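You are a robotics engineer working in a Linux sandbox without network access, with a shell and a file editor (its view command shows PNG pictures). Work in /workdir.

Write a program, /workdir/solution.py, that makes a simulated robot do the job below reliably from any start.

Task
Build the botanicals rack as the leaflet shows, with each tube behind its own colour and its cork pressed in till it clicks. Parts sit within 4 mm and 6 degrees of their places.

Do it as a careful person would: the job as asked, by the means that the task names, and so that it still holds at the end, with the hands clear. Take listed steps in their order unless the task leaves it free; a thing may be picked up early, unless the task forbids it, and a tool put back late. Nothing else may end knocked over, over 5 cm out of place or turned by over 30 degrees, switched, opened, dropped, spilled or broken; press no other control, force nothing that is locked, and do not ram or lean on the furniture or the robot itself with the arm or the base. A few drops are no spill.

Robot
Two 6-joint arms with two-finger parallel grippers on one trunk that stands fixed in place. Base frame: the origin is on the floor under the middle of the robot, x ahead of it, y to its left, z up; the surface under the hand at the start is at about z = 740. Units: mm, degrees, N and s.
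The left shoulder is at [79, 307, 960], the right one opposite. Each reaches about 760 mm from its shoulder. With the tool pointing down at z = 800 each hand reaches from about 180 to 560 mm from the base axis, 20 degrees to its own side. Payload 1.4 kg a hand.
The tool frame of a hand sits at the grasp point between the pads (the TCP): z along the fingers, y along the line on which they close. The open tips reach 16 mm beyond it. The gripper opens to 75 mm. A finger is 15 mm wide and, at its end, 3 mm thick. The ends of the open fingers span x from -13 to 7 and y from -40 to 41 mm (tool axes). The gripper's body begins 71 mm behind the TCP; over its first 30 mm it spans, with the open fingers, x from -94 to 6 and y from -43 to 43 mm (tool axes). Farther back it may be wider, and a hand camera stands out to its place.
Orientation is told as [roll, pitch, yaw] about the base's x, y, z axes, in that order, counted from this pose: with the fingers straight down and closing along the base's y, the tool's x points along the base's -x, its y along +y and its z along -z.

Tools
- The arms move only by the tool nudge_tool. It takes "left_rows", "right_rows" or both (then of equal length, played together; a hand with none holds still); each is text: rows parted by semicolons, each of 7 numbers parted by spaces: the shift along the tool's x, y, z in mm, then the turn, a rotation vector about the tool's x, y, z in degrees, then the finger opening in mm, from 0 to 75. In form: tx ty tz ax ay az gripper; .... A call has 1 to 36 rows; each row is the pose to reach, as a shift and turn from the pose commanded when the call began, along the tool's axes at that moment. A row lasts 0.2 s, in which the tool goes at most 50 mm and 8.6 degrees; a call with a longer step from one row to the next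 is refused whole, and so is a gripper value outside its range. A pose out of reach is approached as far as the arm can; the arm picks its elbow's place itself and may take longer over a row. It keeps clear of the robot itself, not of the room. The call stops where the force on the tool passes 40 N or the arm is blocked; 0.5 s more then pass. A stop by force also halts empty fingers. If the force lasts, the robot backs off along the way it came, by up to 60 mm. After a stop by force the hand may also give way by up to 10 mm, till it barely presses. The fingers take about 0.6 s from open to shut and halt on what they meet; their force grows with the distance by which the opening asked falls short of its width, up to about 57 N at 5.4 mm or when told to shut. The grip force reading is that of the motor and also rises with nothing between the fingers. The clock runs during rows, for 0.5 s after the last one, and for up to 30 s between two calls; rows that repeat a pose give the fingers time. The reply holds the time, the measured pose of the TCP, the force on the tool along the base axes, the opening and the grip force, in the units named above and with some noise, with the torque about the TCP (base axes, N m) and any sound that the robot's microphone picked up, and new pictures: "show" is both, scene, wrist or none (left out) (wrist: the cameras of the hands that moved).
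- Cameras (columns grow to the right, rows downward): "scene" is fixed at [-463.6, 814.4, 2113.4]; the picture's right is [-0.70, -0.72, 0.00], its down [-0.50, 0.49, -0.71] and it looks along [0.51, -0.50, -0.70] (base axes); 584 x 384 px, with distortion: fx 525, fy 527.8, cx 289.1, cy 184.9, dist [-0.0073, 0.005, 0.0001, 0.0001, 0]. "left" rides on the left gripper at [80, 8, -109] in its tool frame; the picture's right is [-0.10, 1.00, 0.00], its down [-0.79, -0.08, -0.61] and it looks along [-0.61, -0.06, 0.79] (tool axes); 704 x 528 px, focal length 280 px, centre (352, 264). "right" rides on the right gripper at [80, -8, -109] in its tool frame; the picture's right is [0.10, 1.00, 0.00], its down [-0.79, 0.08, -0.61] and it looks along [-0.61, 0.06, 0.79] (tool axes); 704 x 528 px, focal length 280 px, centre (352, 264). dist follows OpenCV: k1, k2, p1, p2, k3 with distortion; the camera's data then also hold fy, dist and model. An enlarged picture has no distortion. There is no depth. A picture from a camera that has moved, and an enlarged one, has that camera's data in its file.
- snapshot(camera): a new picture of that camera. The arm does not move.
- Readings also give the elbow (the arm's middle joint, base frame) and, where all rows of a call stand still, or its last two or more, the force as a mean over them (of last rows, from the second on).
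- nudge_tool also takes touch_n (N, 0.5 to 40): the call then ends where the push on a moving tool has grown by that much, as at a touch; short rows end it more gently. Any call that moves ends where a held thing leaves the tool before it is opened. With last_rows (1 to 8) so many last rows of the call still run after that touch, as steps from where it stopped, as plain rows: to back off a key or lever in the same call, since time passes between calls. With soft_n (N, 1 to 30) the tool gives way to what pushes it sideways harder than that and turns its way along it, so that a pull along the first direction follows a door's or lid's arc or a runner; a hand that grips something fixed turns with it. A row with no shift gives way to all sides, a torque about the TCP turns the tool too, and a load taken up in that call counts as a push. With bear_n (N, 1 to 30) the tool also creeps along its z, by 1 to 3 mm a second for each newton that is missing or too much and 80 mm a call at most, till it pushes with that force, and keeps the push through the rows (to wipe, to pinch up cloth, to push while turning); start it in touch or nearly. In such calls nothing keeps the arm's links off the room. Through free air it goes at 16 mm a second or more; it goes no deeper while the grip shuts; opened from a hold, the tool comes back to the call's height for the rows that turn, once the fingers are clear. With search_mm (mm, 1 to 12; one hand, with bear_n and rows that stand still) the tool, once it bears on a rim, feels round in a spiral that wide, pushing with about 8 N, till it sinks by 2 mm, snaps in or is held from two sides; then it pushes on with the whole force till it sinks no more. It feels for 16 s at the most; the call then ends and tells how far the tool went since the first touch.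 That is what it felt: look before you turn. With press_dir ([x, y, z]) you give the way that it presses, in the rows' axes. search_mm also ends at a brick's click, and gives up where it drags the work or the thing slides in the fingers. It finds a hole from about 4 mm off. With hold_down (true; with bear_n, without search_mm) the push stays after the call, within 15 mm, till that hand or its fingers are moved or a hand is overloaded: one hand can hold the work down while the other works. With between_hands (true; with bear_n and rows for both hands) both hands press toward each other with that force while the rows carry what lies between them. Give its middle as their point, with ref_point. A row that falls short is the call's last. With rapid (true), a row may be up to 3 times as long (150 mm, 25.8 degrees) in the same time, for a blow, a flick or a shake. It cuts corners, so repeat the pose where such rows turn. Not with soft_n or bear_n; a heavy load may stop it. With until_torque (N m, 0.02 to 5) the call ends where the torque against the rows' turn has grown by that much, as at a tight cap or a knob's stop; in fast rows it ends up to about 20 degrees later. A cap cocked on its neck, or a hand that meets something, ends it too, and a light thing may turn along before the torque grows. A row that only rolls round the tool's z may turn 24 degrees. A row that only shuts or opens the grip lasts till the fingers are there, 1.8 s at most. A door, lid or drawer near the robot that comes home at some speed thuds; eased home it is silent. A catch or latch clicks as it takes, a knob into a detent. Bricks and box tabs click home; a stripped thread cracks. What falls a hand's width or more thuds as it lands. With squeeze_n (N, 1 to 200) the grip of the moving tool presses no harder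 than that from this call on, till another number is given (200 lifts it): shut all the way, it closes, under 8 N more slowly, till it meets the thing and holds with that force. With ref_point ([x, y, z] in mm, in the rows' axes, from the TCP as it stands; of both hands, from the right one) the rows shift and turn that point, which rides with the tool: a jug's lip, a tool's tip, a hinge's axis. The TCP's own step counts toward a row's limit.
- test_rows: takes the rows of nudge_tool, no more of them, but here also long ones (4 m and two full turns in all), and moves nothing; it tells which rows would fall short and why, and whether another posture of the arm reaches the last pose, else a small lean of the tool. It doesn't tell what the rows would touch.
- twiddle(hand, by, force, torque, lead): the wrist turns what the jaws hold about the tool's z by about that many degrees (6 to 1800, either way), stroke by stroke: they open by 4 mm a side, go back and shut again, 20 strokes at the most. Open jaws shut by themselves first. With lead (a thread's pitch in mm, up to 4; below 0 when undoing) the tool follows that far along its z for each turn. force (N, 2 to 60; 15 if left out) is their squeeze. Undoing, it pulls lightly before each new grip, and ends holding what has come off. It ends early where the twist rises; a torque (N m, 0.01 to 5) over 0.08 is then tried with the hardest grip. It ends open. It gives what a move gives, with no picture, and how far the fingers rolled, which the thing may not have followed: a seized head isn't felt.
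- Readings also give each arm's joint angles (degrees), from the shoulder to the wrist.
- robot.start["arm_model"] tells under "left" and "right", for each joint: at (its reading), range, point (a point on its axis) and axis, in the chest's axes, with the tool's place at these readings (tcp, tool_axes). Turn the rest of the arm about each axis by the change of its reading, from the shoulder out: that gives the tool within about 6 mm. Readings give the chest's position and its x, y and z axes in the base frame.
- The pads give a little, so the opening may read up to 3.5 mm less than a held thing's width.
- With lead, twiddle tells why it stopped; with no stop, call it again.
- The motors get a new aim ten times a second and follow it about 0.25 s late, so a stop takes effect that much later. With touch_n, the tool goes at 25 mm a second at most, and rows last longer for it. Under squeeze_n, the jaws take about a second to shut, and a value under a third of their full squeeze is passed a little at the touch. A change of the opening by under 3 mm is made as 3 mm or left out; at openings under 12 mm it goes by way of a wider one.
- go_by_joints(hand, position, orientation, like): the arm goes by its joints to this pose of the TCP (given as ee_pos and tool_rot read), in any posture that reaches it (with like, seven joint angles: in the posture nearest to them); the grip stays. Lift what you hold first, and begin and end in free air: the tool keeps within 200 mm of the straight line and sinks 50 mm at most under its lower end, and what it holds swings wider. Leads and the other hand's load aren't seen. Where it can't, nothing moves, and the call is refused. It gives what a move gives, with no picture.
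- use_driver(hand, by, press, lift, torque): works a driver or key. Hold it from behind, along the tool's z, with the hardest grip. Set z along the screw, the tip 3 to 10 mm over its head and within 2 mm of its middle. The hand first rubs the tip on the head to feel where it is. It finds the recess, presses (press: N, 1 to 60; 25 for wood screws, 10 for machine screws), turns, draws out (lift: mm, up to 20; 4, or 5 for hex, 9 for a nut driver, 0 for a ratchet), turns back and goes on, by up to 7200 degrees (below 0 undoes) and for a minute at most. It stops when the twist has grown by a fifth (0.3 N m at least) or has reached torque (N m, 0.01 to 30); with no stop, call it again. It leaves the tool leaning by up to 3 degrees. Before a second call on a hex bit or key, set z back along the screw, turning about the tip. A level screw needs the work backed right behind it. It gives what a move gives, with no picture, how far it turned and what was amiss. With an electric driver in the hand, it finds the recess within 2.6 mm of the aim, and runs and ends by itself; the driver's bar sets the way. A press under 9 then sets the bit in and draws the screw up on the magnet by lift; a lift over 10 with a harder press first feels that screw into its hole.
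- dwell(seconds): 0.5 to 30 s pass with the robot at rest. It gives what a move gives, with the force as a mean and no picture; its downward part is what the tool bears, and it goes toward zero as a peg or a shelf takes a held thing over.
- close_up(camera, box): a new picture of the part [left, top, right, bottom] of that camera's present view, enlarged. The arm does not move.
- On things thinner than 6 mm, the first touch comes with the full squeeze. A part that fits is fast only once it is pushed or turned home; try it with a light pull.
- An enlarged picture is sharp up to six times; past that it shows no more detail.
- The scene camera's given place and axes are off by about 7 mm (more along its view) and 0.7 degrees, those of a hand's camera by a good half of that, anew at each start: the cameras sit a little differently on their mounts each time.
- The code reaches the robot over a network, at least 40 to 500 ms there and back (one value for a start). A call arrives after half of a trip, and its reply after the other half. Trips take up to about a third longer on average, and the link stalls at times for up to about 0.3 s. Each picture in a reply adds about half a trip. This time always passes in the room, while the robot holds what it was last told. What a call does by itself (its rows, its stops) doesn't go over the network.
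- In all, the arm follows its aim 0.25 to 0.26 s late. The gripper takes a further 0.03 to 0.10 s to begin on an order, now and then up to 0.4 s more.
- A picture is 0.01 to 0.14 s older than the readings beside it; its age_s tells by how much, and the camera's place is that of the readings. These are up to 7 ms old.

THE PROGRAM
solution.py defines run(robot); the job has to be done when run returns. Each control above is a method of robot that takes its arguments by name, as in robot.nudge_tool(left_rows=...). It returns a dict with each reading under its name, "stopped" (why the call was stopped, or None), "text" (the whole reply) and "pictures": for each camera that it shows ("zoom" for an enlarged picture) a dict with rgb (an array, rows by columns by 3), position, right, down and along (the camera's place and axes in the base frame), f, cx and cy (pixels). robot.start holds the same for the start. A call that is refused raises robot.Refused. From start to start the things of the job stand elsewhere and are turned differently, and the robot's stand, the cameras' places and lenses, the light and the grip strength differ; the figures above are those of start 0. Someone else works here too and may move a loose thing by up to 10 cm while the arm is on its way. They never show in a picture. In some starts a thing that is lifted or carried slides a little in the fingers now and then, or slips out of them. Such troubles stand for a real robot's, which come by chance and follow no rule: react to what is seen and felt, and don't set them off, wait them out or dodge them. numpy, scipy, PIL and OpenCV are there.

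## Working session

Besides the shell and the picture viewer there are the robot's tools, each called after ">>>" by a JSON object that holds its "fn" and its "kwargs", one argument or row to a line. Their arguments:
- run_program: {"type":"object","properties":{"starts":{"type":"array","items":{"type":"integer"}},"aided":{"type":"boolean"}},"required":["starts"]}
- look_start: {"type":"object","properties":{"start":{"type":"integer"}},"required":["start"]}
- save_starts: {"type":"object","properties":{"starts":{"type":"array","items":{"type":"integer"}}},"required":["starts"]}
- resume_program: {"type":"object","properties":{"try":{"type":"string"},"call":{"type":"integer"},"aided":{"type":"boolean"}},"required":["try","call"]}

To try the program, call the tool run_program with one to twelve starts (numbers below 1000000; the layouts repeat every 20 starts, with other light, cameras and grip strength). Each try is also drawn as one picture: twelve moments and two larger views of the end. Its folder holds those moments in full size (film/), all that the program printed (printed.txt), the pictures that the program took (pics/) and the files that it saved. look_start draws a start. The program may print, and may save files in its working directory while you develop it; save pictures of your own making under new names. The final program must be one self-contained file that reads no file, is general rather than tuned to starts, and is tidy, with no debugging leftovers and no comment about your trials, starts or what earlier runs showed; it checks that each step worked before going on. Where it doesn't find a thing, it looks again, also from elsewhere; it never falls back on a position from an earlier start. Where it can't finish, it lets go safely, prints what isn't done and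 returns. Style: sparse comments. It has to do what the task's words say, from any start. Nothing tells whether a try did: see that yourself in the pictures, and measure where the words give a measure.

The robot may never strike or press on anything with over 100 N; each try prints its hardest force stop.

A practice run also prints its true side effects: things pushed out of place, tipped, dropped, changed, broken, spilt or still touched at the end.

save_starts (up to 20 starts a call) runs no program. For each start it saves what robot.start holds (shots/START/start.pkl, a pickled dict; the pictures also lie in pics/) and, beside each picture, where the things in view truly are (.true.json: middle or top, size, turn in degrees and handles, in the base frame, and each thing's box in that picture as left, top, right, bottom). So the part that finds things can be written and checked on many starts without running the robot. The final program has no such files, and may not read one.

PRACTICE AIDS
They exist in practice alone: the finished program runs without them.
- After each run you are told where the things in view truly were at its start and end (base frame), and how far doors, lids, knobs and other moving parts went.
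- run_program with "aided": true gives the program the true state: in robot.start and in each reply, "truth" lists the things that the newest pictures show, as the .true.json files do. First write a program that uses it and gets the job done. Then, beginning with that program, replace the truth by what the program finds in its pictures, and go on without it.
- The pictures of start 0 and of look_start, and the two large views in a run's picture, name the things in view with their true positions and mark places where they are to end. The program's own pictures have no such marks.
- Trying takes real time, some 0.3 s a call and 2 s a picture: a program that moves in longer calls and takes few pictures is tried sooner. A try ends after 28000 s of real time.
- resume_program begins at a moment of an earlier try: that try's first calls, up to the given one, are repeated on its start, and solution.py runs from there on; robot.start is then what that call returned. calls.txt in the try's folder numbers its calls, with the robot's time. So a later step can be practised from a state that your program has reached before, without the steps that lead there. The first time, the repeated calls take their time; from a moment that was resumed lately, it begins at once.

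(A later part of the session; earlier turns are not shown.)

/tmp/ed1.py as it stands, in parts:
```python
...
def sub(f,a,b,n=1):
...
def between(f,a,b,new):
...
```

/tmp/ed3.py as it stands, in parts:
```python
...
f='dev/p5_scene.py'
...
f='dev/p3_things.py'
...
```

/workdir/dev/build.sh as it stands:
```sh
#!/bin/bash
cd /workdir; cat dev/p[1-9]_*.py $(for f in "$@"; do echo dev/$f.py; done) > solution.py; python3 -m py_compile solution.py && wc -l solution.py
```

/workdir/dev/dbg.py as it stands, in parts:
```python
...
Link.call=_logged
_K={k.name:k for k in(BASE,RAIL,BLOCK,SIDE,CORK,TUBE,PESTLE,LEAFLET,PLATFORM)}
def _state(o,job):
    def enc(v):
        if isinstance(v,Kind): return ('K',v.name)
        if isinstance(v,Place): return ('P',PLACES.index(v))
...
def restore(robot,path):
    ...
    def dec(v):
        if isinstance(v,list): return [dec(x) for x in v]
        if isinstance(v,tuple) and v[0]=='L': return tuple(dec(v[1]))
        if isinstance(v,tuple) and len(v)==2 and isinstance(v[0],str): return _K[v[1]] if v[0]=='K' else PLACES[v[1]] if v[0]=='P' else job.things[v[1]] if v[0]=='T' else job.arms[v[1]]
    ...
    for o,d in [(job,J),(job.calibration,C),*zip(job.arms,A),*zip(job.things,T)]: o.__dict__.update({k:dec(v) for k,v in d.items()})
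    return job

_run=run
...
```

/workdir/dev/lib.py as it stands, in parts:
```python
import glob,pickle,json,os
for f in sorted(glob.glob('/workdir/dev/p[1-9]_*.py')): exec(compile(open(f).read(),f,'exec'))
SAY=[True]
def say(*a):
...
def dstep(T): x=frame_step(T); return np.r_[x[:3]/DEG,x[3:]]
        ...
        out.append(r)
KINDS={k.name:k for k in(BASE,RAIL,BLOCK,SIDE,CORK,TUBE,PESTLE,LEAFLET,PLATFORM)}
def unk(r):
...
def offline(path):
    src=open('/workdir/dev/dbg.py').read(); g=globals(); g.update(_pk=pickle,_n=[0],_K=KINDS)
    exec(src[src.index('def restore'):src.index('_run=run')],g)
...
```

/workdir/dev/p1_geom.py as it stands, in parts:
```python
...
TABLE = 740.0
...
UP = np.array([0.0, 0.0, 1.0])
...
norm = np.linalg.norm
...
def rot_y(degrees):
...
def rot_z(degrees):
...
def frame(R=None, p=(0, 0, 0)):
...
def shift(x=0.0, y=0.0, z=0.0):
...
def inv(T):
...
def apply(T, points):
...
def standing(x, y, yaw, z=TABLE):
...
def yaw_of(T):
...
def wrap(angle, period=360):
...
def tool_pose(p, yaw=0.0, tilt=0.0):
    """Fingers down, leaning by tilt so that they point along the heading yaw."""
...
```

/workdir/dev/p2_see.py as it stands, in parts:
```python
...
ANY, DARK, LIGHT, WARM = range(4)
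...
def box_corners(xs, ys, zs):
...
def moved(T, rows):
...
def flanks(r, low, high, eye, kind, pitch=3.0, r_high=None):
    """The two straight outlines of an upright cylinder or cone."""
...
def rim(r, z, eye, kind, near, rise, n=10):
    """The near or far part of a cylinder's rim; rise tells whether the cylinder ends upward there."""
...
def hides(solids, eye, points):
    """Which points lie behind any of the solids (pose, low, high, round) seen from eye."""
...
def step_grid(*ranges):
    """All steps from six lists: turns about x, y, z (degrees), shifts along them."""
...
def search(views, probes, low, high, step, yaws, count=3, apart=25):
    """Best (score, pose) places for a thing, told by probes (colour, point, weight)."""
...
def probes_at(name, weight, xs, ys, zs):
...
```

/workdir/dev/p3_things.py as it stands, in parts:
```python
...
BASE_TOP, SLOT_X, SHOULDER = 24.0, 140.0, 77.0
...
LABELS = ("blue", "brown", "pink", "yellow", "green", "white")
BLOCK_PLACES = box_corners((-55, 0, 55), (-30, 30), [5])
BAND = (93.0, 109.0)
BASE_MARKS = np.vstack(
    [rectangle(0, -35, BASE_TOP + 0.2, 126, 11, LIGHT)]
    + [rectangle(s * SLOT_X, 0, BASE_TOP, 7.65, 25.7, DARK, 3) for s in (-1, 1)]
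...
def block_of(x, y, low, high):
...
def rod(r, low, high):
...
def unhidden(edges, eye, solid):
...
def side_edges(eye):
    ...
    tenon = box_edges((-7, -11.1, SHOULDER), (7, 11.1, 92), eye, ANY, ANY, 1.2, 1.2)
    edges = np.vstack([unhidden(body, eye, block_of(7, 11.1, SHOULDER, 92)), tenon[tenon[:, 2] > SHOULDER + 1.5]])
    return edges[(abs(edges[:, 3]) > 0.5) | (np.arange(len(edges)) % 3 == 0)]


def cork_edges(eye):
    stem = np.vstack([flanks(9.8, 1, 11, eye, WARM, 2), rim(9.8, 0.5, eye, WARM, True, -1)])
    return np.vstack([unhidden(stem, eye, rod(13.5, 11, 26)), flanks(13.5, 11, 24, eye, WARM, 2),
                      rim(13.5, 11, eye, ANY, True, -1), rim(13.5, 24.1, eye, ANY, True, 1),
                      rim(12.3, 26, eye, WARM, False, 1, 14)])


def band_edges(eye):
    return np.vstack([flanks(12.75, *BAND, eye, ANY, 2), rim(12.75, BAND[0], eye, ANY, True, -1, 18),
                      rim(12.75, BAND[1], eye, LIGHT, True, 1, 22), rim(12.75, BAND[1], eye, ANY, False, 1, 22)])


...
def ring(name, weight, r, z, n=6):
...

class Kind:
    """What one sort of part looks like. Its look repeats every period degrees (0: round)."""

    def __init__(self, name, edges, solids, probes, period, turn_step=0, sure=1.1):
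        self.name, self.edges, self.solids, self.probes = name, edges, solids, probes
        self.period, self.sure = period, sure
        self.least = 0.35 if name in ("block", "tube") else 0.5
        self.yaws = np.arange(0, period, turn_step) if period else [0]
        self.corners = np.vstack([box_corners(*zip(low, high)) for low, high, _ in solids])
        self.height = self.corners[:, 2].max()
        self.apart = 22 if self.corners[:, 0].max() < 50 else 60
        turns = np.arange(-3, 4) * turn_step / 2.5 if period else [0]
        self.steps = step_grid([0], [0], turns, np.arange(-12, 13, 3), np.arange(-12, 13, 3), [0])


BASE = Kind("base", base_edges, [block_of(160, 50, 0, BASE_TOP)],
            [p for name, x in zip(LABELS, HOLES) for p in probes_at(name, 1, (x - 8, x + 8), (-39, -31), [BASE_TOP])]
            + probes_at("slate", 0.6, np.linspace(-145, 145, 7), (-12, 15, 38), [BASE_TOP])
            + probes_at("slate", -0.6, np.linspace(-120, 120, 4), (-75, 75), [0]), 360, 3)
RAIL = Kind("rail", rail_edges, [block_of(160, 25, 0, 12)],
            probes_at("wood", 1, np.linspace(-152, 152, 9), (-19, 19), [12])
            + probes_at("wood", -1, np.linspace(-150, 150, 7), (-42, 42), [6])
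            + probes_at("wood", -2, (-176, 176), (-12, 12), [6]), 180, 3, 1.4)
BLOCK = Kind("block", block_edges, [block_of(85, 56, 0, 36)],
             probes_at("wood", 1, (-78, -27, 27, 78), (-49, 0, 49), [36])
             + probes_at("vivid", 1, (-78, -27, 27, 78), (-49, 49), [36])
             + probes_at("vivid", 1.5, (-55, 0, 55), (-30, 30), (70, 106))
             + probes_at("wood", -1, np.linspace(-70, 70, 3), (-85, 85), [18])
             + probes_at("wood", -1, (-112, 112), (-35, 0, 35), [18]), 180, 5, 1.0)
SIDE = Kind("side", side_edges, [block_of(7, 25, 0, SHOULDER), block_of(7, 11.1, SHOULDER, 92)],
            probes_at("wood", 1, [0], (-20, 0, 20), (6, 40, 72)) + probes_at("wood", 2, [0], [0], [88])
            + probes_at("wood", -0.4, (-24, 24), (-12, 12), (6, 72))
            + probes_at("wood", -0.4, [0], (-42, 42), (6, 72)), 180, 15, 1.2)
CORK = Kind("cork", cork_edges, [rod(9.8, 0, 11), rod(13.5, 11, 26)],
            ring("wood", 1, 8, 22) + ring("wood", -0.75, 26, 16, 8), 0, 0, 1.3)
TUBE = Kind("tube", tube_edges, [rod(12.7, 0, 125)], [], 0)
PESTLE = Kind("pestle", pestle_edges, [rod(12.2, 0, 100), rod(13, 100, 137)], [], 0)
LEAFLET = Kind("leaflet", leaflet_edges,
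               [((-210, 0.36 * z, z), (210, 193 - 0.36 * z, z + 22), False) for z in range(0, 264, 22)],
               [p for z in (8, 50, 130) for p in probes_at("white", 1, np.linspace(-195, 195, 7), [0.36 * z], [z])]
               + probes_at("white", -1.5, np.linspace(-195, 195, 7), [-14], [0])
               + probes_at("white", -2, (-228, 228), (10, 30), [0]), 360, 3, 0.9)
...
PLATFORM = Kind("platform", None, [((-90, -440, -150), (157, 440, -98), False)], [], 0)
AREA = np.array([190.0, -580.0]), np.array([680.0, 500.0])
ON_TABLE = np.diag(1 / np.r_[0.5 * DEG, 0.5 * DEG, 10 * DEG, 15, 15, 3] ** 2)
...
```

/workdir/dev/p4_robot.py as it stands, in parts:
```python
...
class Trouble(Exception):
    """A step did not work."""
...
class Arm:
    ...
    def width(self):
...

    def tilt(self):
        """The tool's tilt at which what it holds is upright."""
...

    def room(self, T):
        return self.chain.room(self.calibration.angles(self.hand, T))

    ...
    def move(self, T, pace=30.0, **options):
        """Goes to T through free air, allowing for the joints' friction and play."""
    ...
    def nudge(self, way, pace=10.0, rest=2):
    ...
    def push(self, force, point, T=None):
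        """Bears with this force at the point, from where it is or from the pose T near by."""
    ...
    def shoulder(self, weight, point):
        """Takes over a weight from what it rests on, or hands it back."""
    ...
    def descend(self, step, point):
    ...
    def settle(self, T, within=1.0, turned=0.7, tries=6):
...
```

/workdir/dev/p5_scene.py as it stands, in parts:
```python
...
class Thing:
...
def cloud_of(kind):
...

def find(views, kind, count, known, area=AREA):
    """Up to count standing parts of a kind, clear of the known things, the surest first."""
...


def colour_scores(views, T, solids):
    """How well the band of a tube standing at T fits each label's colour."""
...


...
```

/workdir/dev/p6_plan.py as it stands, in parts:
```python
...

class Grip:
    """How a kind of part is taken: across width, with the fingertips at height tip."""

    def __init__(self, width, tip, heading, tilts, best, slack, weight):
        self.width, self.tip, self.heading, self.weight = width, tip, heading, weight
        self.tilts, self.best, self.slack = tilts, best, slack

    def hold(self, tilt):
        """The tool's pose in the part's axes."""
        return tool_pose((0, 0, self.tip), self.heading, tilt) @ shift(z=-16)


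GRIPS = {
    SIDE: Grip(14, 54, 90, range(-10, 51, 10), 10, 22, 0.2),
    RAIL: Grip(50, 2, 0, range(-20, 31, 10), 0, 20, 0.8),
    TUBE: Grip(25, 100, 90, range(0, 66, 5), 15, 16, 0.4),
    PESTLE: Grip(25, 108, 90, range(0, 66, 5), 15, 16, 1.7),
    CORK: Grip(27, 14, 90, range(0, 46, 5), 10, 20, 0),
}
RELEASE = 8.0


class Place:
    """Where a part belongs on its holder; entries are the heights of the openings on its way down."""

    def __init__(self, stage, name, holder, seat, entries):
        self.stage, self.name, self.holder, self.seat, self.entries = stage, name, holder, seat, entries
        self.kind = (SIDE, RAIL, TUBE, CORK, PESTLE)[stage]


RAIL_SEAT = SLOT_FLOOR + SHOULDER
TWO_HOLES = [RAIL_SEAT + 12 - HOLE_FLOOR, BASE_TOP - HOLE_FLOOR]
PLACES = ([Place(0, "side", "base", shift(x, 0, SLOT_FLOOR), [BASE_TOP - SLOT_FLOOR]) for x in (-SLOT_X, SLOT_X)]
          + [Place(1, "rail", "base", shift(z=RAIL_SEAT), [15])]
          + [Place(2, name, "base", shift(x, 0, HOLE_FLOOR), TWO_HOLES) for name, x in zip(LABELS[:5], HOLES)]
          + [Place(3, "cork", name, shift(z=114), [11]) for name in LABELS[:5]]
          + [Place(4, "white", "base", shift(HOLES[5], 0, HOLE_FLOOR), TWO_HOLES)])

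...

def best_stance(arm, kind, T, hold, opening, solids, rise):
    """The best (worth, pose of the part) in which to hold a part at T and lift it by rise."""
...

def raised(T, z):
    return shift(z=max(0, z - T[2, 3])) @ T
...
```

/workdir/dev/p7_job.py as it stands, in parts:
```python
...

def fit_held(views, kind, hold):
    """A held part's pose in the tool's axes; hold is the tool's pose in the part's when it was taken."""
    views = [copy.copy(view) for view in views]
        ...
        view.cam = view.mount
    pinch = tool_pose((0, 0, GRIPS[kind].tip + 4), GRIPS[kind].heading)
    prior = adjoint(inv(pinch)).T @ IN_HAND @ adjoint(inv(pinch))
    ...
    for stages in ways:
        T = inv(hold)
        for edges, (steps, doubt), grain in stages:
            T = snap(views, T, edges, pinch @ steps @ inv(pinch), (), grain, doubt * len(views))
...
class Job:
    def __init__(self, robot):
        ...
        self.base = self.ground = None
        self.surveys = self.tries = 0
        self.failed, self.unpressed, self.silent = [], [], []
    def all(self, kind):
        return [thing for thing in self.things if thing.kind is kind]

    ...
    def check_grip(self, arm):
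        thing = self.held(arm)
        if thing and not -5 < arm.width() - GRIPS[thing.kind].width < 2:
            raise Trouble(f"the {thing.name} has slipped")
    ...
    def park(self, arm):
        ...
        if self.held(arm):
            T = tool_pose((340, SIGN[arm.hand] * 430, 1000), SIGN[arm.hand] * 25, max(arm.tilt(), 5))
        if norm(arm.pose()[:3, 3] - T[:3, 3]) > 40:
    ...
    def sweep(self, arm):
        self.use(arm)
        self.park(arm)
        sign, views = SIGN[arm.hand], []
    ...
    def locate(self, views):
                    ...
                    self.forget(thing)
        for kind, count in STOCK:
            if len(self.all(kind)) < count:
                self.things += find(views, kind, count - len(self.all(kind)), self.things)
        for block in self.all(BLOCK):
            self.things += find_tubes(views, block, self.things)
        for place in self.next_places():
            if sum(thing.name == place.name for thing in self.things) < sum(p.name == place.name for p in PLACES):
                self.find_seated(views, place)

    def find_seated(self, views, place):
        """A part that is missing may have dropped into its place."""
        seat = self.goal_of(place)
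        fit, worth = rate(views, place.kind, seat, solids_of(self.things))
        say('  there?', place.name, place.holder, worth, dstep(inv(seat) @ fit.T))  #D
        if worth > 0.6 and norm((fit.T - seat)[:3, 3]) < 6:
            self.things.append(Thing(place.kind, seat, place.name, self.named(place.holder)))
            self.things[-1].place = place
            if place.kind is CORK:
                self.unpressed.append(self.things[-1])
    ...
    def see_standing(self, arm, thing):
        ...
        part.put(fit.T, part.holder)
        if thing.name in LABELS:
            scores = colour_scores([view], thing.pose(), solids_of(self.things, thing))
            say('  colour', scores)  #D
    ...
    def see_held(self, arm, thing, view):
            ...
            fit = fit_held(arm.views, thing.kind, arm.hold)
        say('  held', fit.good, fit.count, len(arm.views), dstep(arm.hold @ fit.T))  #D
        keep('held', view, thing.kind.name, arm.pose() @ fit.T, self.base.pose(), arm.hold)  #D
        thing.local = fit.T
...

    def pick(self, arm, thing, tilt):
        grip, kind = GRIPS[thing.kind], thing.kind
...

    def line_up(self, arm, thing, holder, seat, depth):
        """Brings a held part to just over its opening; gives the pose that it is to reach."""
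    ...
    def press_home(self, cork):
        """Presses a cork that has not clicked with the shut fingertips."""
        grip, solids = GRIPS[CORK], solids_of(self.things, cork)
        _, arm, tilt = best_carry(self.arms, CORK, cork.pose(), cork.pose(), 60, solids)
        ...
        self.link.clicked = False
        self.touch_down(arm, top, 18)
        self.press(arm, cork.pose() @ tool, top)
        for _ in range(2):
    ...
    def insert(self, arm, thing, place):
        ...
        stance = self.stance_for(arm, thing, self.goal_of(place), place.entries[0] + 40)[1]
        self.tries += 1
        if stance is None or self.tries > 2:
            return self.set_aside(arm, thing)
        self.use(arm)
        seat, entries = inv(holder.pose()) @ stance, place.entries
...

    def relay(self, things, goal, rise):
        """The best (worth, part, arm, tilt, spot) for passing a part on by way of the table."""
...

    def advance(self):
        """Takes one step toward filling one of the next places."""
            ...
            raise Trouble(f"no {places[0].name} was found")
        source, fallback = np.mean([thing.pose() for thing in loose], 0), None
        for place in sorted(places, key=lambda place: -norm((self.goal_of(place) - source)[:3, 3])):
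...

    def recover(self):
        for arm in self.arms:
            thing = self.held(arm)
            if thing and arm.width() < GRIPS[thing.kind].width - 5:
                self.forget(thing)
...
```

```bash
cd /workdir; sed -n 1,22p dev/p1_geom.py; sed -n 79,107p dev/p1_geom.py; sed -n 1,19p dev/p2_see.py; sed -n 56,80p dev/p2_see.py; sed -n 95,106p dev/p2_see.py; sed -n 126,185p dev/p2_see.py; sed -n 316,346p dev/p2_see.py
```

```text
"""Builds the botanicals rack: sides, rail, tubes, corks, pestle."""
import copy
import functools
import itertools
import re

import cv2
import numpy as np
from scipy.optimize import linear_sum_assignment
from scipy.spatial.transform import Rotation

TABLE = 740.0
HANDS = ("left", "right")
SIGN = {"left": 1, "right": -1}
UP = np.array([0.0, 0.0, 1.0])
DOWNWARD = np.diag([-1.0, 1.0, -1.0])
DEG = np.pi / 180
norm = np.linalg.norm


# ---------------------------------------------------------------- geometry

def standing(x, y, yaw, z=TABLE):
    return frame(rot_z(yaw), (x, y, z))


def yaw_of(T):
    return np.degrees(np.arctan2(T[1, 0], T[0, 0]))


def lean_of(T):
    return np.degrees(np.arccos(np.clip(T[2, 2], -1, 1)))


def wrap(angle, period=360):
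    return (angle + period / 2) % period - period / 2


def unit(v):
    return v / (norm(v, axis=-1, keepdims=True) + 1e-12)


def capped(v, most):
    return v * most / max(norm(v), most)


def tool_pose(p, yaw=0.0, tilt=0.0):
    """Fingers down, leaning by tilt so that they point along the heading yaw."""
    return frame(rot_z(yaw) @ rot_y(-tilt) @ DOWNWARD, p)




# ------------------------------------------------- pictures and edge fitting
# An edge sample is a row: point, direction, outward direction, kind of contrast.

ANY, DARK, LIGHT, WARM = range(4)
COLOURS = {
    "slate": lambda v, r, g: (-0.4 - v, 0.1 - r - g, r + 0.35, g + 0.45),
    "wood": lambda v, r, g: (2 * r + 0.3 * np.clip(v, -1.2, 0) - 0.225, g - 0.02, (1.05 - g) / 2),
    "vivid": lambda v, r, g: (np.hypot(r, 0.7 * g) - 0.28,),
    "blue": lambda v, r, g: (-0.38 - g, -0.05 - r),
    "brown": lambda v, r, g: (r - 0.08, g - 0.3, 0.95 - g),
    "pink": lambda v, r, g: (r - 0.2, -0.05 - g),
    "yellow": lambda v, r, g: (g - 0.85, r + 0.2, 0.25 - r),
    "green": lambda v, r, g: (-0.22 - r, g - 0.15),
    "white": lambda v, r, g: (v + 0.7, -0.06 - r - g, r + 0.3, g + 0.35),
}


    def table_tone(self):
        """Brightness, red over green and green over blue (logarithms) of the bare table."""
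        uv, seen = self.level(TABLE, np.array([230.0, -420.0]), (55, 140), 6)
        tones = sample(self.tones, uv)[seen > 0.9]
        if len(tones) < 60:
            tones = self.tones.reshape(-1, 3)[::50]
        low, high = np.percentile(tones[:, 0], [45, 85])
        return np.median(tones[(tones[:, 0] >= low) & (tones[:, 0] <= high)], 0)

    def colour(self, name):
        """How well each pixel fits a colour, from -1 to 1, judged against the table."""
        if name not in self.maps:
            if self.table is None:
                self.table = self.table_tone()
            fit = np.min(COLOURS[name](*np.moveaxis(self.tones - self.table, -1, 0)), axis=0)
            self.maps[name] = np.clip(fit * 10, -1, 1).astype(np.float32)
        return self.maps[name]

    def level(self, z, corner, shape, step):
        """Pixels of a level grid at height z, and where that grid is in sight."""
        grid = np.moveaxis(np.indices(shape), 0, -1) * step + corner
        X = apply(inv(self.cam), np.dstack([grid, np.full(shape, z)]))
        uv = self.pixels(X)
        return uv, sample(self.free, uv) * (X[..., 2] > 20)

def gripper_parts(width, sign):
    """Convex pieces of the gripper in the tool's axes."""
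    tip = [[6, 0, 16], [-5, 0, 16], [6, 3.3, 13], [6, 7.5, -12], [6, 0, -12], [-29, 0, -12]]
    root = [[6, 7.5, -12], [6, 0, -12], [-29, 0, -12], [-62, 0, -48], [6, 24, -50],
            [6, 25, -66], [6, 0, -66], [-62, 25, -66]]
    parts = [(np.array(piece) + [0, width / 2, 0]) * [1, side, 1]
             for side in (-1, 1) for piece in (tip, root)]
    parts.append(box_corners((4, -90), (sign * (width / 2 - 40), sign * (width / 2 + 25)), (-58, -72)))
    parts.append(box_corners((-4, -90), (-44, 44), (-62, -100)))
    return parts


def arc(x, y, z, r, kind, start=0.0, end=2 * np.pi, n=16, rise=0.0):
    a = start + (np.arange(n) + 0.5) / n * (end - start)
    c, s, o = np.cos(a), np.sin(a), np.zeros(n)
    return np.c_[x + r * c, y + r * s, z + o, -s, c, o, c, s, rise + o, kind + o]


def rounded(rows, eye, radius):
    """Moves outline samples of sharp edges to where an edge of this radius shows."""
    across = unit(np.cross(rows[:, 3:6], rows[:, :3] - eye))
    across *= np.sign((across * rows[:, 6:9]).sum(1, keepdims=True))
    rows[:, :3] += radius * (across - rows[:, 6:9])
    return rows


def box_edges(low, high, eye, kind, inner=None, pitch=4.0, radius=0.0):
    """Outline of a box seen from eye; with inner, also the edges between seen faces."""
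    ends, rows = (np.array(low, float), np.array(high, float)), [np.zeros((0, 10))]
    for i, j, si, sj in itertools.product(range(3), range(3), (0, 1), (0, 1)):
        if i >= j:
            continue
        seen = [(eye[k] - ends[s][k]) * (2 * s - 1) > 0 for k, s in ((i, si), (j, sj))]
        if not any(seen) or (all(seen) and inner is None):
            continue
        a, b, out = ends[0].copy(), ends[1].copy(), np.zeros(3)
        a[i] = b[i] = ends[si][i]
        a[j] = b[j] = ends[sj][j]
        out[i], out[j] = 2 * si - 1, 2 * sj - 1
        if all(seen):
            rows.append(line(a - 0.3 * radius * out, b - 0.3 * radius * out, out, inner, pitch))
        else:
            rows.append(rounded(line(a, b, out, kind, pitch), eye, radius))
    return np.vstack(rows)


def facing(r, eye):
    """The span of angles over which an upright cylinder of radius r faces the eye."""
    heading, half = np.arctan2(eye[1], eye[0]), np.arccos(min(r / norm(eye[:2]), 1))
    return heading - half, heading + half


def flanks(r, low, high, eye, kind, pitch=3.0, r_high=None):
    """The two straight outlines of an upright cylinder or cone."""
    r_high = r if r_high is None else r_high
    level = r + (r_high - r) * (eye[2] - low) / (high - low)
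    if norm(eye[:2]) < abs(level) + 2:
        return np.zeros((0, 10))
    outs = [np.array([np.cos(a), np.sin(a), 0]) for a in facing(level, eye)]
    return np.vstack([line(r * o + low * UP, r_high * o + high * UP, o, kind, pitch, 0.5) for o in outs])


def rim(r, z, eye, kind, near, rise, n=10):
    """The near or far part of a cylinder's rim; rise tells whether the cylinder ends upward there."""
    a, b = facing(r, eye)
    a, b = (a, b) if near else (b, a + 2 * np.pi)
    rows = arc(0, 0, z, r, kind, a, b, max(1, round(n * (b - a) / np.pi)), rise)
    if near == (rise * (eye[2] - z) > 0):
        rows[:, 6:9] = rise * UP
    return rows


def search(views, probes, low, high, step, yaws, count=3, apart=25):
    """Best (score, pose) places for a thing, told by probes (colour, point, weight)."""
    pad = int(max(norm(p[:2]) for _, p, _ in probes) / step) + 2
    shape = np.int32((np.array(high) - low) / step) + 1
    levels = {}
    for name, z in {(name, p[2]) for name, p, _ in probes}:
        total, votes = 0, 0
        for view in views:
            uv, seen = view.level(TABLE + z, np.array(low) - pad * step, tuple(shape + 2 * pad), step)
            total, votes = total + sample(view.colour(name), uv) * seen, votes + seen
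        levels[name, z] = total / np.maximum(votes, 1)
    scores = np.zeros((len(yaws), *shape), np.float32)
    for score, yaw in zip(scores, yaws):
        cells = np.int32(np.round(apply(frame(rot_z(yaw)), [p for _, p, _ in probes]) / step)) + pad
        for (name, p, weight), (i, j, _) in zip(probes, cells):
            score += weight * levels[name, p[2]][i:i + shape[0], j:j + shape[1]]
    best, turn = cv2.GaussianBlur(scores.max(0), (0, 0), 0.7), scores.argmax(0)
    found = []
    for _ in range(count):
        i, j = np.unravel_index(best.argmax(), best.shape)
        found.append((best[i, j] / sum(abs(w) for _, _, w in probes),
                      standing(low[0] + i * step, low[1] + j * step, yaws[turn[i, j]])))
        cv2.circle(best, (int(j), int(i)), int(apart / step), -1e3, -1)
    return found


def probes_at(name, weight, xs, ys, zs):
    return [(name, tuple(p), weight) for p in box_corners(xs, ys, zs)]


# ------------------------------------------------------ the camera's mount
```

```bash
cd /workdir; rm -rf /tmp/dev_bak_031; cp -r dev /tmp/dev_bak_031; cat > /tmp/e90.py <<'EOF'
exec(open('/tmp/ed1.py').read())
P3,P4,P5,P6,P7=['/workdir/dev/'+n for n in('p3_things.py','p4_robot.py','p5_scene.py','p6_plan.py','p7_job.py')]
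# ---- p3
sub(P3,'''    edges = np.vstack([unhidden(body, eye, block_of(7, 11.1, SHOULDER, 92)), tenon[tenon[:, 2] > SHOULDER + 1.5]])
''','''    edges = np.vstack([unhidden(body, eye, block_of(7, 11.1, SHOULDER, 92)),
                       unhidden(tenon[tenon[:, 2] > SHOULDER + 1.5], eye, block_of(7, 25, 0, SHOULDER))])
''')
between(P3,'def cork_edges','def band_edges','''def cork_edges(eye):
    stem = [flanks(9.8, 1, 11, eye, WARM, 2), rim(9.8, 0.5, eye, WARM, True, -1)]
    head = [flanks(13.5, 11, 24, eye, WARM, 2), rim(13.5, 11, eye, ANY, True, -1), rim(13.5, 24.1, eye, ANY, True, 1)]
    for piece, r, z, rise in ((stem, 9.8, 0.5, -1), (head, 13.5, 11, -1), (head, 12.3, 26, 1)):
        if (eye[2] - z) * rise > 0:
            piece.append(rim(r, z, eye, WARM, False, rise, 14))
    return np.vstack([unhidden(np.vstack(stem), eye, rod(13.5, 11, 26)), unhidden(np.vstack(head), eye, rod(9.8, 0, 11))])


''')
between(P3,'class Kind:','BASE = Kind','''class Kind:
    """What one sort of part looks like. Its look repeats every period degrees (0: round)."""

    def __init__(self, name, edges, solids, probes, period, turn_step=0, sure=1.1):
        self.name, self.edges, self.solids, self.probes = name, edges, solids, probes
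        self.period, self.sure = period, sure
        self.righted, self.rest = None, np.eye(4)
        self.least = 0.35 if name in ("block", "tube") else 0.5
        self.yaws = np.arange(0, period, turn_step) if period else [0]
        self.corners = np.vstack([box_corners(*zip(low, high)) for low, high, _ in solids])
        self.height = self.corners[:, 2].max()
        self.apart = 22 if self.corners[:, 0].max() < 50 else 60
        turns = np.arange(-3, 4) * turn_step / 2.5 if period else [0]
        self.steps = step_grid([0], [0], turns, np.arange(-12, 13, 3), np.arange(-12, 13, 3), [0])


def toppled(kind, spin, probes, period, turn_step, sure):
    """A kind of part that has turned by spin and then fallen toward x; rest is its old frame in the new one."""
    rest = frame(np.round(rot_y(90) @ rot_z(spin)))
    rest = shift(-kind.height / 2, 0, -apply(rest, kind.corners)[:, 2].min()) @ rest
    solids = [(*np.sort(apply(rest, [low, high]), 0), not period) for low, high, _ in kind.solids]
    fallen = Kind(kind.name, lambda eye: moved(rest, kind.edges(apply(inv(rest), eye))), solids, probes,
                  period, turn_step, sure)
    fallen.righted, fallen.rest = kind, rest
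    return fallen


''')
sub(P3,'''TUBE = Kind("tube", tube_edges, [rod(12.7, 0, 125)], [], 0)
PESTLE = Kind("pestle", pestle_edges, [rod(12.2, 0, 100), rod(13, 100, 137)], [], 0)
''','''UPRIGHT_ROD = probes_at(OWN, 1, [0], [0], (12, 45, 78, 98, 104)) + ring(OWN, -0.4, 30, 20) + ring(OWN, -0.4, 30, 100)
TUBE = Kind("tube", tube_edges, [rod(12.7, 0, 125)], UPRIGHT_ROD, 0, 0, 1.0)
PESTLE = Kind("pestle", pestle_edges, [rod(12.2, 0, 100), rod(13, 100, 137)], UPRIGHT_ROD, 0)
''')
sub(P3,'''AREA = np.array''','''FLAT_SIDE = toppled(SIDE, 0, probes_at("wood", 1, (-39, -8, 24), (-18, 0, 18), [10]) + probes_at("wood", 2, [39], [0], [10])
                    + probes_at("wood", -1, (-39, 24), (-38, 38), [7]) + probes_at("wood", -1, (-59, 46), (-22, 22), [7]),
                    360, 10, 1.3)
EDGEWISE_SIDE = toppled(SIDE, 90, probes_at("wood", 1, (-39, -8, 24), [0], (6, 25, 45)) + probes_at("wood", 2, [40], [0], [28])
                        + probes_at("wood", -0.5, (-39, 24), (-24, 24), (4, 48)) + probes_at("wood", -1, (-62, 62), [0], (4, 48)),
                        360, 10, 1.2)
LYING_CORK = toppled(CORK, 0, ring("wood", 1, 7, 16) + ring("wood", -0.75, 27, 13, 8), 360, 90, 1.3)
UPENDED_CORK = toppled(LYING_CORK, 0, ring("wood", 1, 7, 12) + ring("wood", -0.75, 26, 10, 8), 0, 0, 1.3)
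LYING_ROD = probes_at(OWN, 1, (-52, -25, 2, 29, 40), [0], [14]) + probes_at(OWN, -0.5, (-52, -6, 40), (-30, 30), [12]) \\
    + probes_at(OWN, -1, (-86, 86), [0], [12])
LYING_TUBE, LYING_PESTLE = (toppled(kind, 0, LYING_ROD, 360, 10, 1.1) for kind in (TUBE, PESTLE))
FALLEN = [FLAT_SIDE, EDGEWISE_SIDE, LYING_CORK, UPENDED_CORK, LYING_TUBE, LYING_PESTLE]
AREA = np.array''')
sub(P3,'''BAND = (93.0, 109.0)
''','''BAND = (93.0, 109.0)
OWN = "the colour that the part is named after"
''')
# ---- p4
between(P4,'    def tilt(self):','    def room(self, T)','')
# ---- p5
between(P5,'def find(views','def colour_scores','''def find(views, kinds, name, count, known):
    """Up to count parts that stand or lie as one of the kinds, clear of the known things, the surest first."""
    solids, ranked, found = solids_of(known), [], []
    for kind in kinds:
        probes = [(name if colour is OWN else colour, *more) for colour, *more in kind.probes]
        spots = search(views, probes, *AREA, 4, kind.yaws, count + 8 + len(known) // 2, kind.apart)
        spots = [(score, T) for score, T in spots if score > 0.25 and gap(solids, apply(T, cloud_of(kind))) > -9]
        turns = range(0, 360, 45 if kind is LYING_CORK else 180 if kind in FALLEN else 360)
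        for score, T in spots[:count + 2]:
            fit, worth = max((rate(views, kind, T @ frame(rot_z(turn)), solids) for turn in turns), key=lambda pair: pair[1])
            ranked.append((score + worth - kind.sure, Thing(kind, upright(fit.T, TABLE), name)))
            say('  find', name, FALLEN.index(kind) if kind in FALLEN else '-', score, worth, fit.T[:2, 3], yaw_of(fit.T))  #D
    for worth, thing in sorted(ranked, key=lambda pair: -pair[0]):
        clear = gap(solids + solids_of(found), apply(thing.pose(), cloud_of(thing.kind))) > -4
        if len(found) < count and worth > 0 and clear:
            found.append(thing)
    return found


''')
# ---- p6
between(P6,'class Grip:','RELEASE = 8.0','''class Grip:
    """One way to hold a part across width; tool is the tool's pose in the part's axes."""

    def __init__(self, tool, width, slack, weight, cost=0.0):
        self.tool, self.width, self.slack, self.weight, self.cost = tool, width, slack, weight, cost
        self.tips = apply(tool, [0, 0, 16])
        self.heading = np.degrees(np.arctan2(-tool[0, 1], tool[1, 1]))
        self.tilt = np.degrees(np.arctan2(-tool[2, 0], -tool[2, 2]))

    def at(self, tool):
        return Grip(tool, self.width, self.slack, self.weight)


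def upright_grips(width, slack, weight, height, heading, tilts, best):
    return [Grip(tool_pose((0, 0, height), heading, tilt) @ shift(z=-16), width, slack, weight, abs(tilt - best) / 8)
            for tilt in tilts]


def righting_grips(width, slack, weight, x, z):
    return [Grip(tool_pose((x, 0, z), heading, tilt) @ shift(z=-12), width, slack, weight, abs(tilt) / 20)
            for heading in (0, 180) for tilt in (0, -15, 15, -25, 30, -33, 40, -40, 45, -45, 50, 55)]


GRIPS = {
    SIDE: upright_grips(14, 22, 0.2, 54, 90, range(-10, 51, 10), 10),
    RAIL: upright_grips(50, 20, 0.8, 2, 0, range(-20, 31, 10), 0),
    TUBE: upright_grips(25, 16, 0.4, 100, 90, range(0, 66, 5), 15),
    PESTLE: upright_grips(25, 16, 1.7, 108, 90, range(0, 66, 5), 15),
    CORK: upright_grips(27, 20, 0, 14, 90, range(0, 46, 5), 10),
    FLAT_SIDE: righting_grips(50, 16, 0.2, 14, 8.5),
    EDGEWISE_SIDE: righting_grips(14, 22, 0.2, 10, 25),
    LYING_CORK: righting_grips(27, 20, 0, 5, 12.5),
    UPENDED_CORK: righting_grips(19.6, 20, 0, 0, 22.5),
    LYING_TUBE: righting_grips(25, 16, 0.4, 30, 11),
    LYING_PESTLE: righting_grips(24.4, 16, 1.7, 20, 11),
}
''')
between(P6,'def best_stance','def raised','''def best_stance(arm, kind, T, grip, slack, solids, rise):
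    """The best (worth, pose of the part) in which to hold a part at T and lift it by rise."""
    options = []
    for pose in turned(kind, T):
        tool = pose @ grip.tool
        bearing = np.degrees(np.arctan2(*(tool[:3, 3] - arm.chain.points[0])[1::-1]))
        askew = abs(wrap(yaw_of(tool) + 180 - bearing))
        room = min(arm.room(tool), arm.room(shift(z=rise) @ tool)) if askew < 112 else -1
        if room > 3:
            options.append((min(room, 16) / 2 - askew / 40, pose))
    best = (-np.inf, None)
    for worth, pose in sorted(options, key=lambda option: -option[0]):
        if worth + 10 < best[0]:
            break
        clear = clearance(arm, pose @ grip.tool, grip.width + slack, solids, 10)
        if clear > 1.5 and worth + clear > best[0]:
            hidden = hides(solids, (pose @ grip.tool @ arm.mount)[:3, 3], apply(pose, [grip.tips]))[0]
            best = max(best, (worth + clear - 2.5 * hidden, pose), key=lambda option: option[0])
    return best


def placing(kind, goals, rise, solids, rest=np.eye(4)):
    """Gives a function that rates an arm and a grip for setting a part down at the best of the goals."""
    @functools.cache
    def put(arm, grip):
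        grip = grip.at(inv(rest) @ grip.tool)
        return max((best_stance(arm, kind, goal, grip, RELEASE, solids, rise)[0] for goal in goals if abs(grip.tilt) < 70),
                   default=-np.inf)
    return put


def best_carry(arms, kind, start, put, solids, failed=()):
    """The best (worth, arm, grip) for taking a part at start and setting it down; failed ways count less."""
    best = (-np.inf, None, None)
    for arm, grip in itertools.product(arms, GRIPS[kind]):
        cost = grip.cost + 3 * sum(abs(grip.tilt - was.tilt) < 8 for used, was in failed if used is arm)
        if 1.4 * 18 - cost < best[0] or put(arm, grip) == -np.inf:
            continue
        take = best_stance(arm, kind, start, grip, grip.slack, solids, 60)[0]
        worth = min(take, put(arm, grip)) + 0.2 * (take + put(arm, grip)) - cost
        if worth > best[0]:
            best = (worth, arm, grip)
    return best


def free_spots(kind, ground, solids):
    """Poses in which a part can stand clear of the others, inside the outline ground."""
    cloud = cloud_of(kind)
    feet = kind.corners[kind.corners[:, 2] < 1]
    for x, y, yaw in itertools.product(range(220, 620, 30), range(-500, 400, 30), range(0, kind.period or 1, 20)):
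        T = standing(x, y, yaw)
        inside = all(cv2.pointPolygonTest(ground, tuple(p[:2]), False) > 0 for p in apply(T, feet))
        if inside and gap(solids, apply(T, cloud), 25) >= 25:
            yield T


''')
# ---- p7
sub(P7,'''def fit_held(views, kind, hold):
    """A held part's pose in the tool's axes; hold is the tool's pose in the part's when it was taken."""''','''def fit_held(views, kind, grip):
    """The pose in the tool's axes of a part that was taken with this grip."""''')
sub(P7,'pinch = tool_pose((0, 0, GRIPS[kind].tip + 4), GRIPS[kind].heading)','pinch = tool_pose(grip.tips + 4 * UP, grip.heading)')
sub(P7,'        T = inv(hold)\n','        T = inv(grip.tool)\n')
sub(P7,'if thing.kind is kind]','if thing.kind.name == kind.name]')
sub(P7,'arm.width() - GRIPS[thing.kind].width < 2','arm.width() - arm.hold.width < 2')
sub(P7,'max(arm.tilt(), 5)','max(arm.hold.tilt, 5)')
between(P7,'        for kind, count in STOCK:','    def find_seated','''        for kind, count in STOCK:
            self.find_missing(views, kind, kind.name, count)
        for block in self.all(BLOCK):
            self.things += find_tubes(views, block, self.things)
        for place in self.next_places():
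            count = sum(other.name == place.name for other in PLACES)
            if sum(thing.name == place.name for thing in self.things) < count:
                self.find_seated(views, place)
            if place.name in LABELS:
                self.find_missing(views, place.kind, place.name, count)

    def find_missing(self, views, kind, name, count):
        missing = count - sum(thing.name == name for thing in self.things)
        kinds = [kind] + [fallen for fallen in FALLEN if fallen.name == kind.name and self.surveys > 1]
        if missing > 0:
            self.things += find(views, kinds, name, missing, self.things)

''')
sub(P7,'''        if thing.name in LABELS:
            scores''','''        if thing.kind in (TUBE, PESTLE):
            scores''')
sub(P7,'dstep(arm.hold @ fit.T)','dstep(arm.hold.tool @ fit.T)')
sub(P7,'self.base.pose(), arm.hold)  #D','self.base.pose(), arm.hold.tool)  #D',0)
between(P7,'    def pick(self','    def line_up','''    def pick(self, arm, thing, grip):
        kind, opening, top = thing.kind, grip.width + grip.slack, thing.kind.height - grip.tips[2]
        stance = best_stance(arm, kind, thing.pose(), grip, grip.slack, solids_of(self.things, thing), 60)[1]

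        def grasp(lift=0.0):
            T = min(turned(kind, thing.pose()), key=lambda T: abs(wrap(yaw_of(T) - yaw_of(stance))))
            return standing(T[0, 3], T[1, 3], yaw_of(T if kind.period else stance), T[2, 3] + lift) @ grip.tool

        self.use(arm)
        arm.opening = opening
        if kind is RAIL and arm.room(grasp(100)) > 2:
            self.travel(arm, grasp(100))
            self.see_standing(arm, thing)
        self.travel(arm, grasp(top + 30))
        self.see_standing(arm, thing)
        arm.settle(grasp(top + 12), 2, 1, 3)
        if arm.move(grasp(6), pace=15, touch_n=15)["stopped"]:
            raise Trouble(f"the hand met something over the {thing.name}")
        self.see_closely(arm, thing)
        if arm.settle(grasp()) > 3.5:
            raise Trouble(f"the hand does not get to the {thing.name}")
        arm.grip(0)
        miss = apply(inv(grasp()), arm.pose()[:3, 3])
        say('grasp miss', miss, arm.width())  #D
        if not -5 < arm.width() - grip.width < 2:
            arm.grip(opening)
            arm.nudge((top + 30) * UP)
            self.forget(thing)
            raise Trouble(f"the fingers missed the {thing.name}")
        arm.hold, arm.views = grip.at(grip.tool @ shift(miss[0], 0, miss[2])), []
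        thing.put(arm.pose() @ inv(arm.hold.tool), arm)
        self.tries_left = 0 if kind in FALLEN else 2
        arm.shoulder(grip.weight, thing.pose()[:3, 3])
        arm.nudge(40 * UP)
        self.check_grip(arm)

    def let_go(self, arm, thing, holder, T, slack):
        """Relaxes the arm, opens the hand and lifts it clear of the part, which stays at T."""
        arm.push(-0.5 * UP, thing.pose()[:3, 3])
        arm.shoulder(-arm.hold.weight, thing.pose()[:3, 3])
        arm.grip(arm.hold.width + slack)
        say('OPEN', thing.name, dstep(inv(upright(thing.pose())) @ thing.pose())[:2], thing.pose()[:3, 3] - T[:3, 3])  #D
        thing.put(T, holder)
        arm.nudge((thing.kind.height - arm.hold.tips[2] + 35) * UP, 10)

    def touch_down(self, arm, point, most):
        """Lowers the hand till it bears on something under the point; False if nothing is there."""
        return not all(arm.descend(shift(z=-2.5), point) for _ in range(int(most / 2.5) + 3))

    def put_down(self, arm, thing, stance):
        self.use(arm)
        self.travel(arm, shift(z=35) @ stance @ inv(thing.local))
        self.see_held(arm, thing, arm.look_closely(apply(thing.pose(), thing.kind.corners)))
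        arm.settle(shift(z=10) @ stance @ inv(thing.local), 2, 0.6)
        if not self.touch_down(arm, stance[:3, 3], 25):
            raise Trouble(f"nothing is under the {thing.name}")
        self.let_go(arm, thing, None, upright(thing.pose(), TABLE), arm.hold.slack)
        self.see_standing(arm, thing)

    def stance_for(self, arm, thing, T, rise, slack=RELEASE):
        return best_stance(arm, thing.kind, T, arm.hold.at(inv(thing.local)), slack, solids_of(self.things, thing), rise)

    def set_aside(self, arm, thing, *wished):
        """Stands a held part on the spot wished for, else on the nearest good spot of the table."""
        spots = sorted(free_spots(thing.kind, self.ground, solids_of(self.things, thing)),
                       key=lambda T: norm(T[:2, 3] - thing.pose()[:2, 3]))
        for least, spot in [*itertools.product([0], wished), *itertools.product((15, 10, 3), spots)]:
            worth, stance = self.stance_for(arm, thing, spot, 55, arm.hold.slack)
            if worth > least:
                return self.put_down(arm, thing, stance)
        raise Trouble(f"no room to put the {thing.name} down")

''')
between(P7,'''        grip, solids = GRIPS[CORK], solids_of(self.things, cork)''','''        self.use(arm)
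        arm.opening = grip.width + RELEASE''','''        solids = solids_of(self.things, cork)
        _, arm, grip = best_carry(self.arms, CORK, cork.pose(), placing(CORK, [cork.pose()], 60, solids), solids)
        if arm is None:
            raise Trouble("the cork is out of reach")
        stance = best_stance(arm, CORK, cork.pose(), grip, RELEASE, solids, 60)[1]
        tool = inv(cork.pose()) @ stance @ shift(z=CORK.height - grip.tips[2]) @ grip.tool
''')
sub(P7,'''        self.touch_down(arm, top, 18)
''','''        if not self.touch_down(arm, top, 18):
            arm.nudge(45 * UP)
            self.forget(cork)
            raise Trouble("the cork is not on its tube")
''')
sub(P7,'''        self.tries += 1
        if stance is None or self.tries > 2:
            return self.set_aside(arm, thing)
''','''        if stance is None or not self.tries_left:
            return self.set_aside(arm, thing)
        self.tries_left -= 1
''')
sub(P7,'self.surveys = self.tries = 0','self.surveys = self.tries_left = 0')
between(P7,'    def relay(self','    def advance','''    def relay(self, options, least):
        """Moves one of the (part, placing) options to a spot where it is worth more than least, if there is one."""
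        best = None
        for thing, put in options:
            kind, solids = thing.kind, solids_of(self.things, thing)
            spots = sorted(free_spots(kind, self.ground, solids),
                           key=lambda T: max(norm(T[:3, 3] - arm.chain.points[0]) for arm in self.arms))
            for spot in spots[::len(spots) // 300 + 1] if kind in FALLEN else spots[:150 if kind.period else 8]:
                onward = best_carry(self.arms, kind, spot, put, solids)[0]
                if onward > least:
                    worth, arm, grip = best_carry(self.arms, kind, thing.pose(), placing(kind, [spot], 60, solids), solids)
                    if worth > least:
                        least, best = min(worth, onward), (thing, arm, grip, spot)
        if best:
            thing, arm, grip, spot = best
            say('RELAY', thing.name, arm.hand, grip.heading, grip.tilt, least, spot[:2, 3], yaw_of(spot))  #D
            self.pick(arm, thing, grip)
            self.set_aside(arm, thing, spot)
        return bool(best)

    def stand_up(self, thing):
        """Turns a fallen part back by a quarter turn, from a better spot if need be."""
        kind, solids = thing.kind, solids_of(self.things, thing)
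        spots = list(free_spots(kind.righted, self.ground, solids))
        put = placing(kind.righted, spots[::len(spots) // 200 + 1], 60, solids, kind.rest)
        failed = [way for was, *way in self.failed if was is kind]
        worth, arm, grip = best_carry(self.arms, kind, thing.pose(), put, solids, failed)
        if worth < 8 and self.relay([(thing, put)], worth + 4):
            return
        if arm is None:
            raise Trouble(f"the fallen {thing.name} is out of reach")
        say('RIGHT', thing.name, FALLEN.index(kind), arm.hand, grip.heading, grip.tilt, worth)  #D
        self.failed.append((kind, arm, grip))
        self.pick(arm, thing, grip)
        thing.kind, thing.local = kind.righted, thing.local @ kind.rest
        arm.hold = arm.hold.at(inv(kind.rest) @ arm.hold.tool)
        self.set_aside(arm, thing)

''')
between(P7,'''        source, fallback =''','    def recover','''        for thing in loose:
            if thing.kind in FALLEN:
                return self.stand_up(thing)
        source, fallback = np.mean([thing.pose() for thing in loose], 0), None
        for place in sorted(places, key=lambda place: -norm((self.goal_of(place) - source)[:3, 3])):
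            failed = [way for was, *way in self.failed if was is place]
            options, ways = [], []
            for thing in [thing for thing in loose if thing.name == place.name]:
                solids = solids_of(self.things, thing)
                put = placing(place.kind, [self.goal_of(place)], place.entries[0] + 40, solids)
                options.append((thing, put))
                ways.append((*best_carry(self.arms, thing.kind, thing.pose(), put, solids, failed), thing))
            if not ways:
                continue
            worth, arm, grip, thing = max(ways, key=lambda way: way[0])
            fallback = fallback or (place, options, worth, arm, grip, thing)
            if worth > 12:
                break
        else:
            place, options, worth, arm, grip, thing = fallback
            if self.relay(options, worth + 4):
                return
            if arm is None:
                raise Trouble(f"the {place.name} is out of reach")
        say('PLAN', thing.name, arm.hand, grip.tilt, worth)  #D
        self.failed.append((place, arm, grip))
        self.pick(arm, thing, grip)
        self.insert(arm, thing, place)

''')
sub(P7,'arm.width() < GRIPS[thing.kind].width - 5','arm.width() < arm.hold.width - 5')
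# dev tools
D='/workdir/dev/dbg.py'
sub(D,"_K={k.name:k for k in(BASE,RAIL,BLOCK,SIDE,CORK,TUBE,PESTLE,LEAFLET,PLATFORM)}","_K={k.name:k for k in(BASE,RAIL,BLOCK,SIDE,CORK,TUBE,PESTLE,LEAFLET,PLATFORM)}|{'f%d'%i:k for i,k in enumerate(FALLEN)}\ndef kname(k): return next(n for n in _K if _K[n] is k)")
sub(D,"return ('K',v.name)","return ('K',kname(v))\n        if isinstance(v,Grip): return ('G',[v.tool,v.width,v.slack,v.weight])")
sub(D,"        if isinstance(v,tuple) and v[0]=='L'","        if isinstance(v,tuple) and v[0]=='G': return Grip(*v[1])\n        if isinstance(v,tuple) and v[0]=='L'")
sub(D,"    return job\n","""    job.failed=[f for f in job.failed if isinstance(f[2],Grip)]
    for a in job.arms:
        if isinstance(a.hold,np.ndarray): a.hold=GRIPS[job.held(a).kind][0].at(a.hold) if job.held(a) else None; job.tries_left=2
    return job
""")
L='/workdir/dev/lib.py'
sub(L,"LEAFLET,PLATFORM)}","LEAFLET,PLATFORM)}|{'f%d'%i:k for i,k in enumerate(FALLEN)}\ndef kname(k): return next(n for n in KINDS if KINDS[n] is k)")
s=open(P7).read(); s=re.sub(r"(keep\(.*?)(\w+)\.kind\.name",r"\1kname(\2.kind)",s); open(P7,'w').write(s)
EOF
python3 /tmp/e90.py && dev/build.sh dbg && grep -n "GRIPS\[" dev/p7_job.py; ls runs | tail -14; ls runs/031_start133 | head -8
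```

```text
2105 solution.py
029_start115
030_start111
031_start116
031_start117
031_start118
031_start119
031_start120
031_start121
031_start124
031_start129
031_start131
031_start132
031_start133
031_start135
calls.txt
ck0.pkl
ck149.pkl
ck200.pkl
ck26.pkl
ck262.pkl
ck318.pkl
ck370.pkl
```

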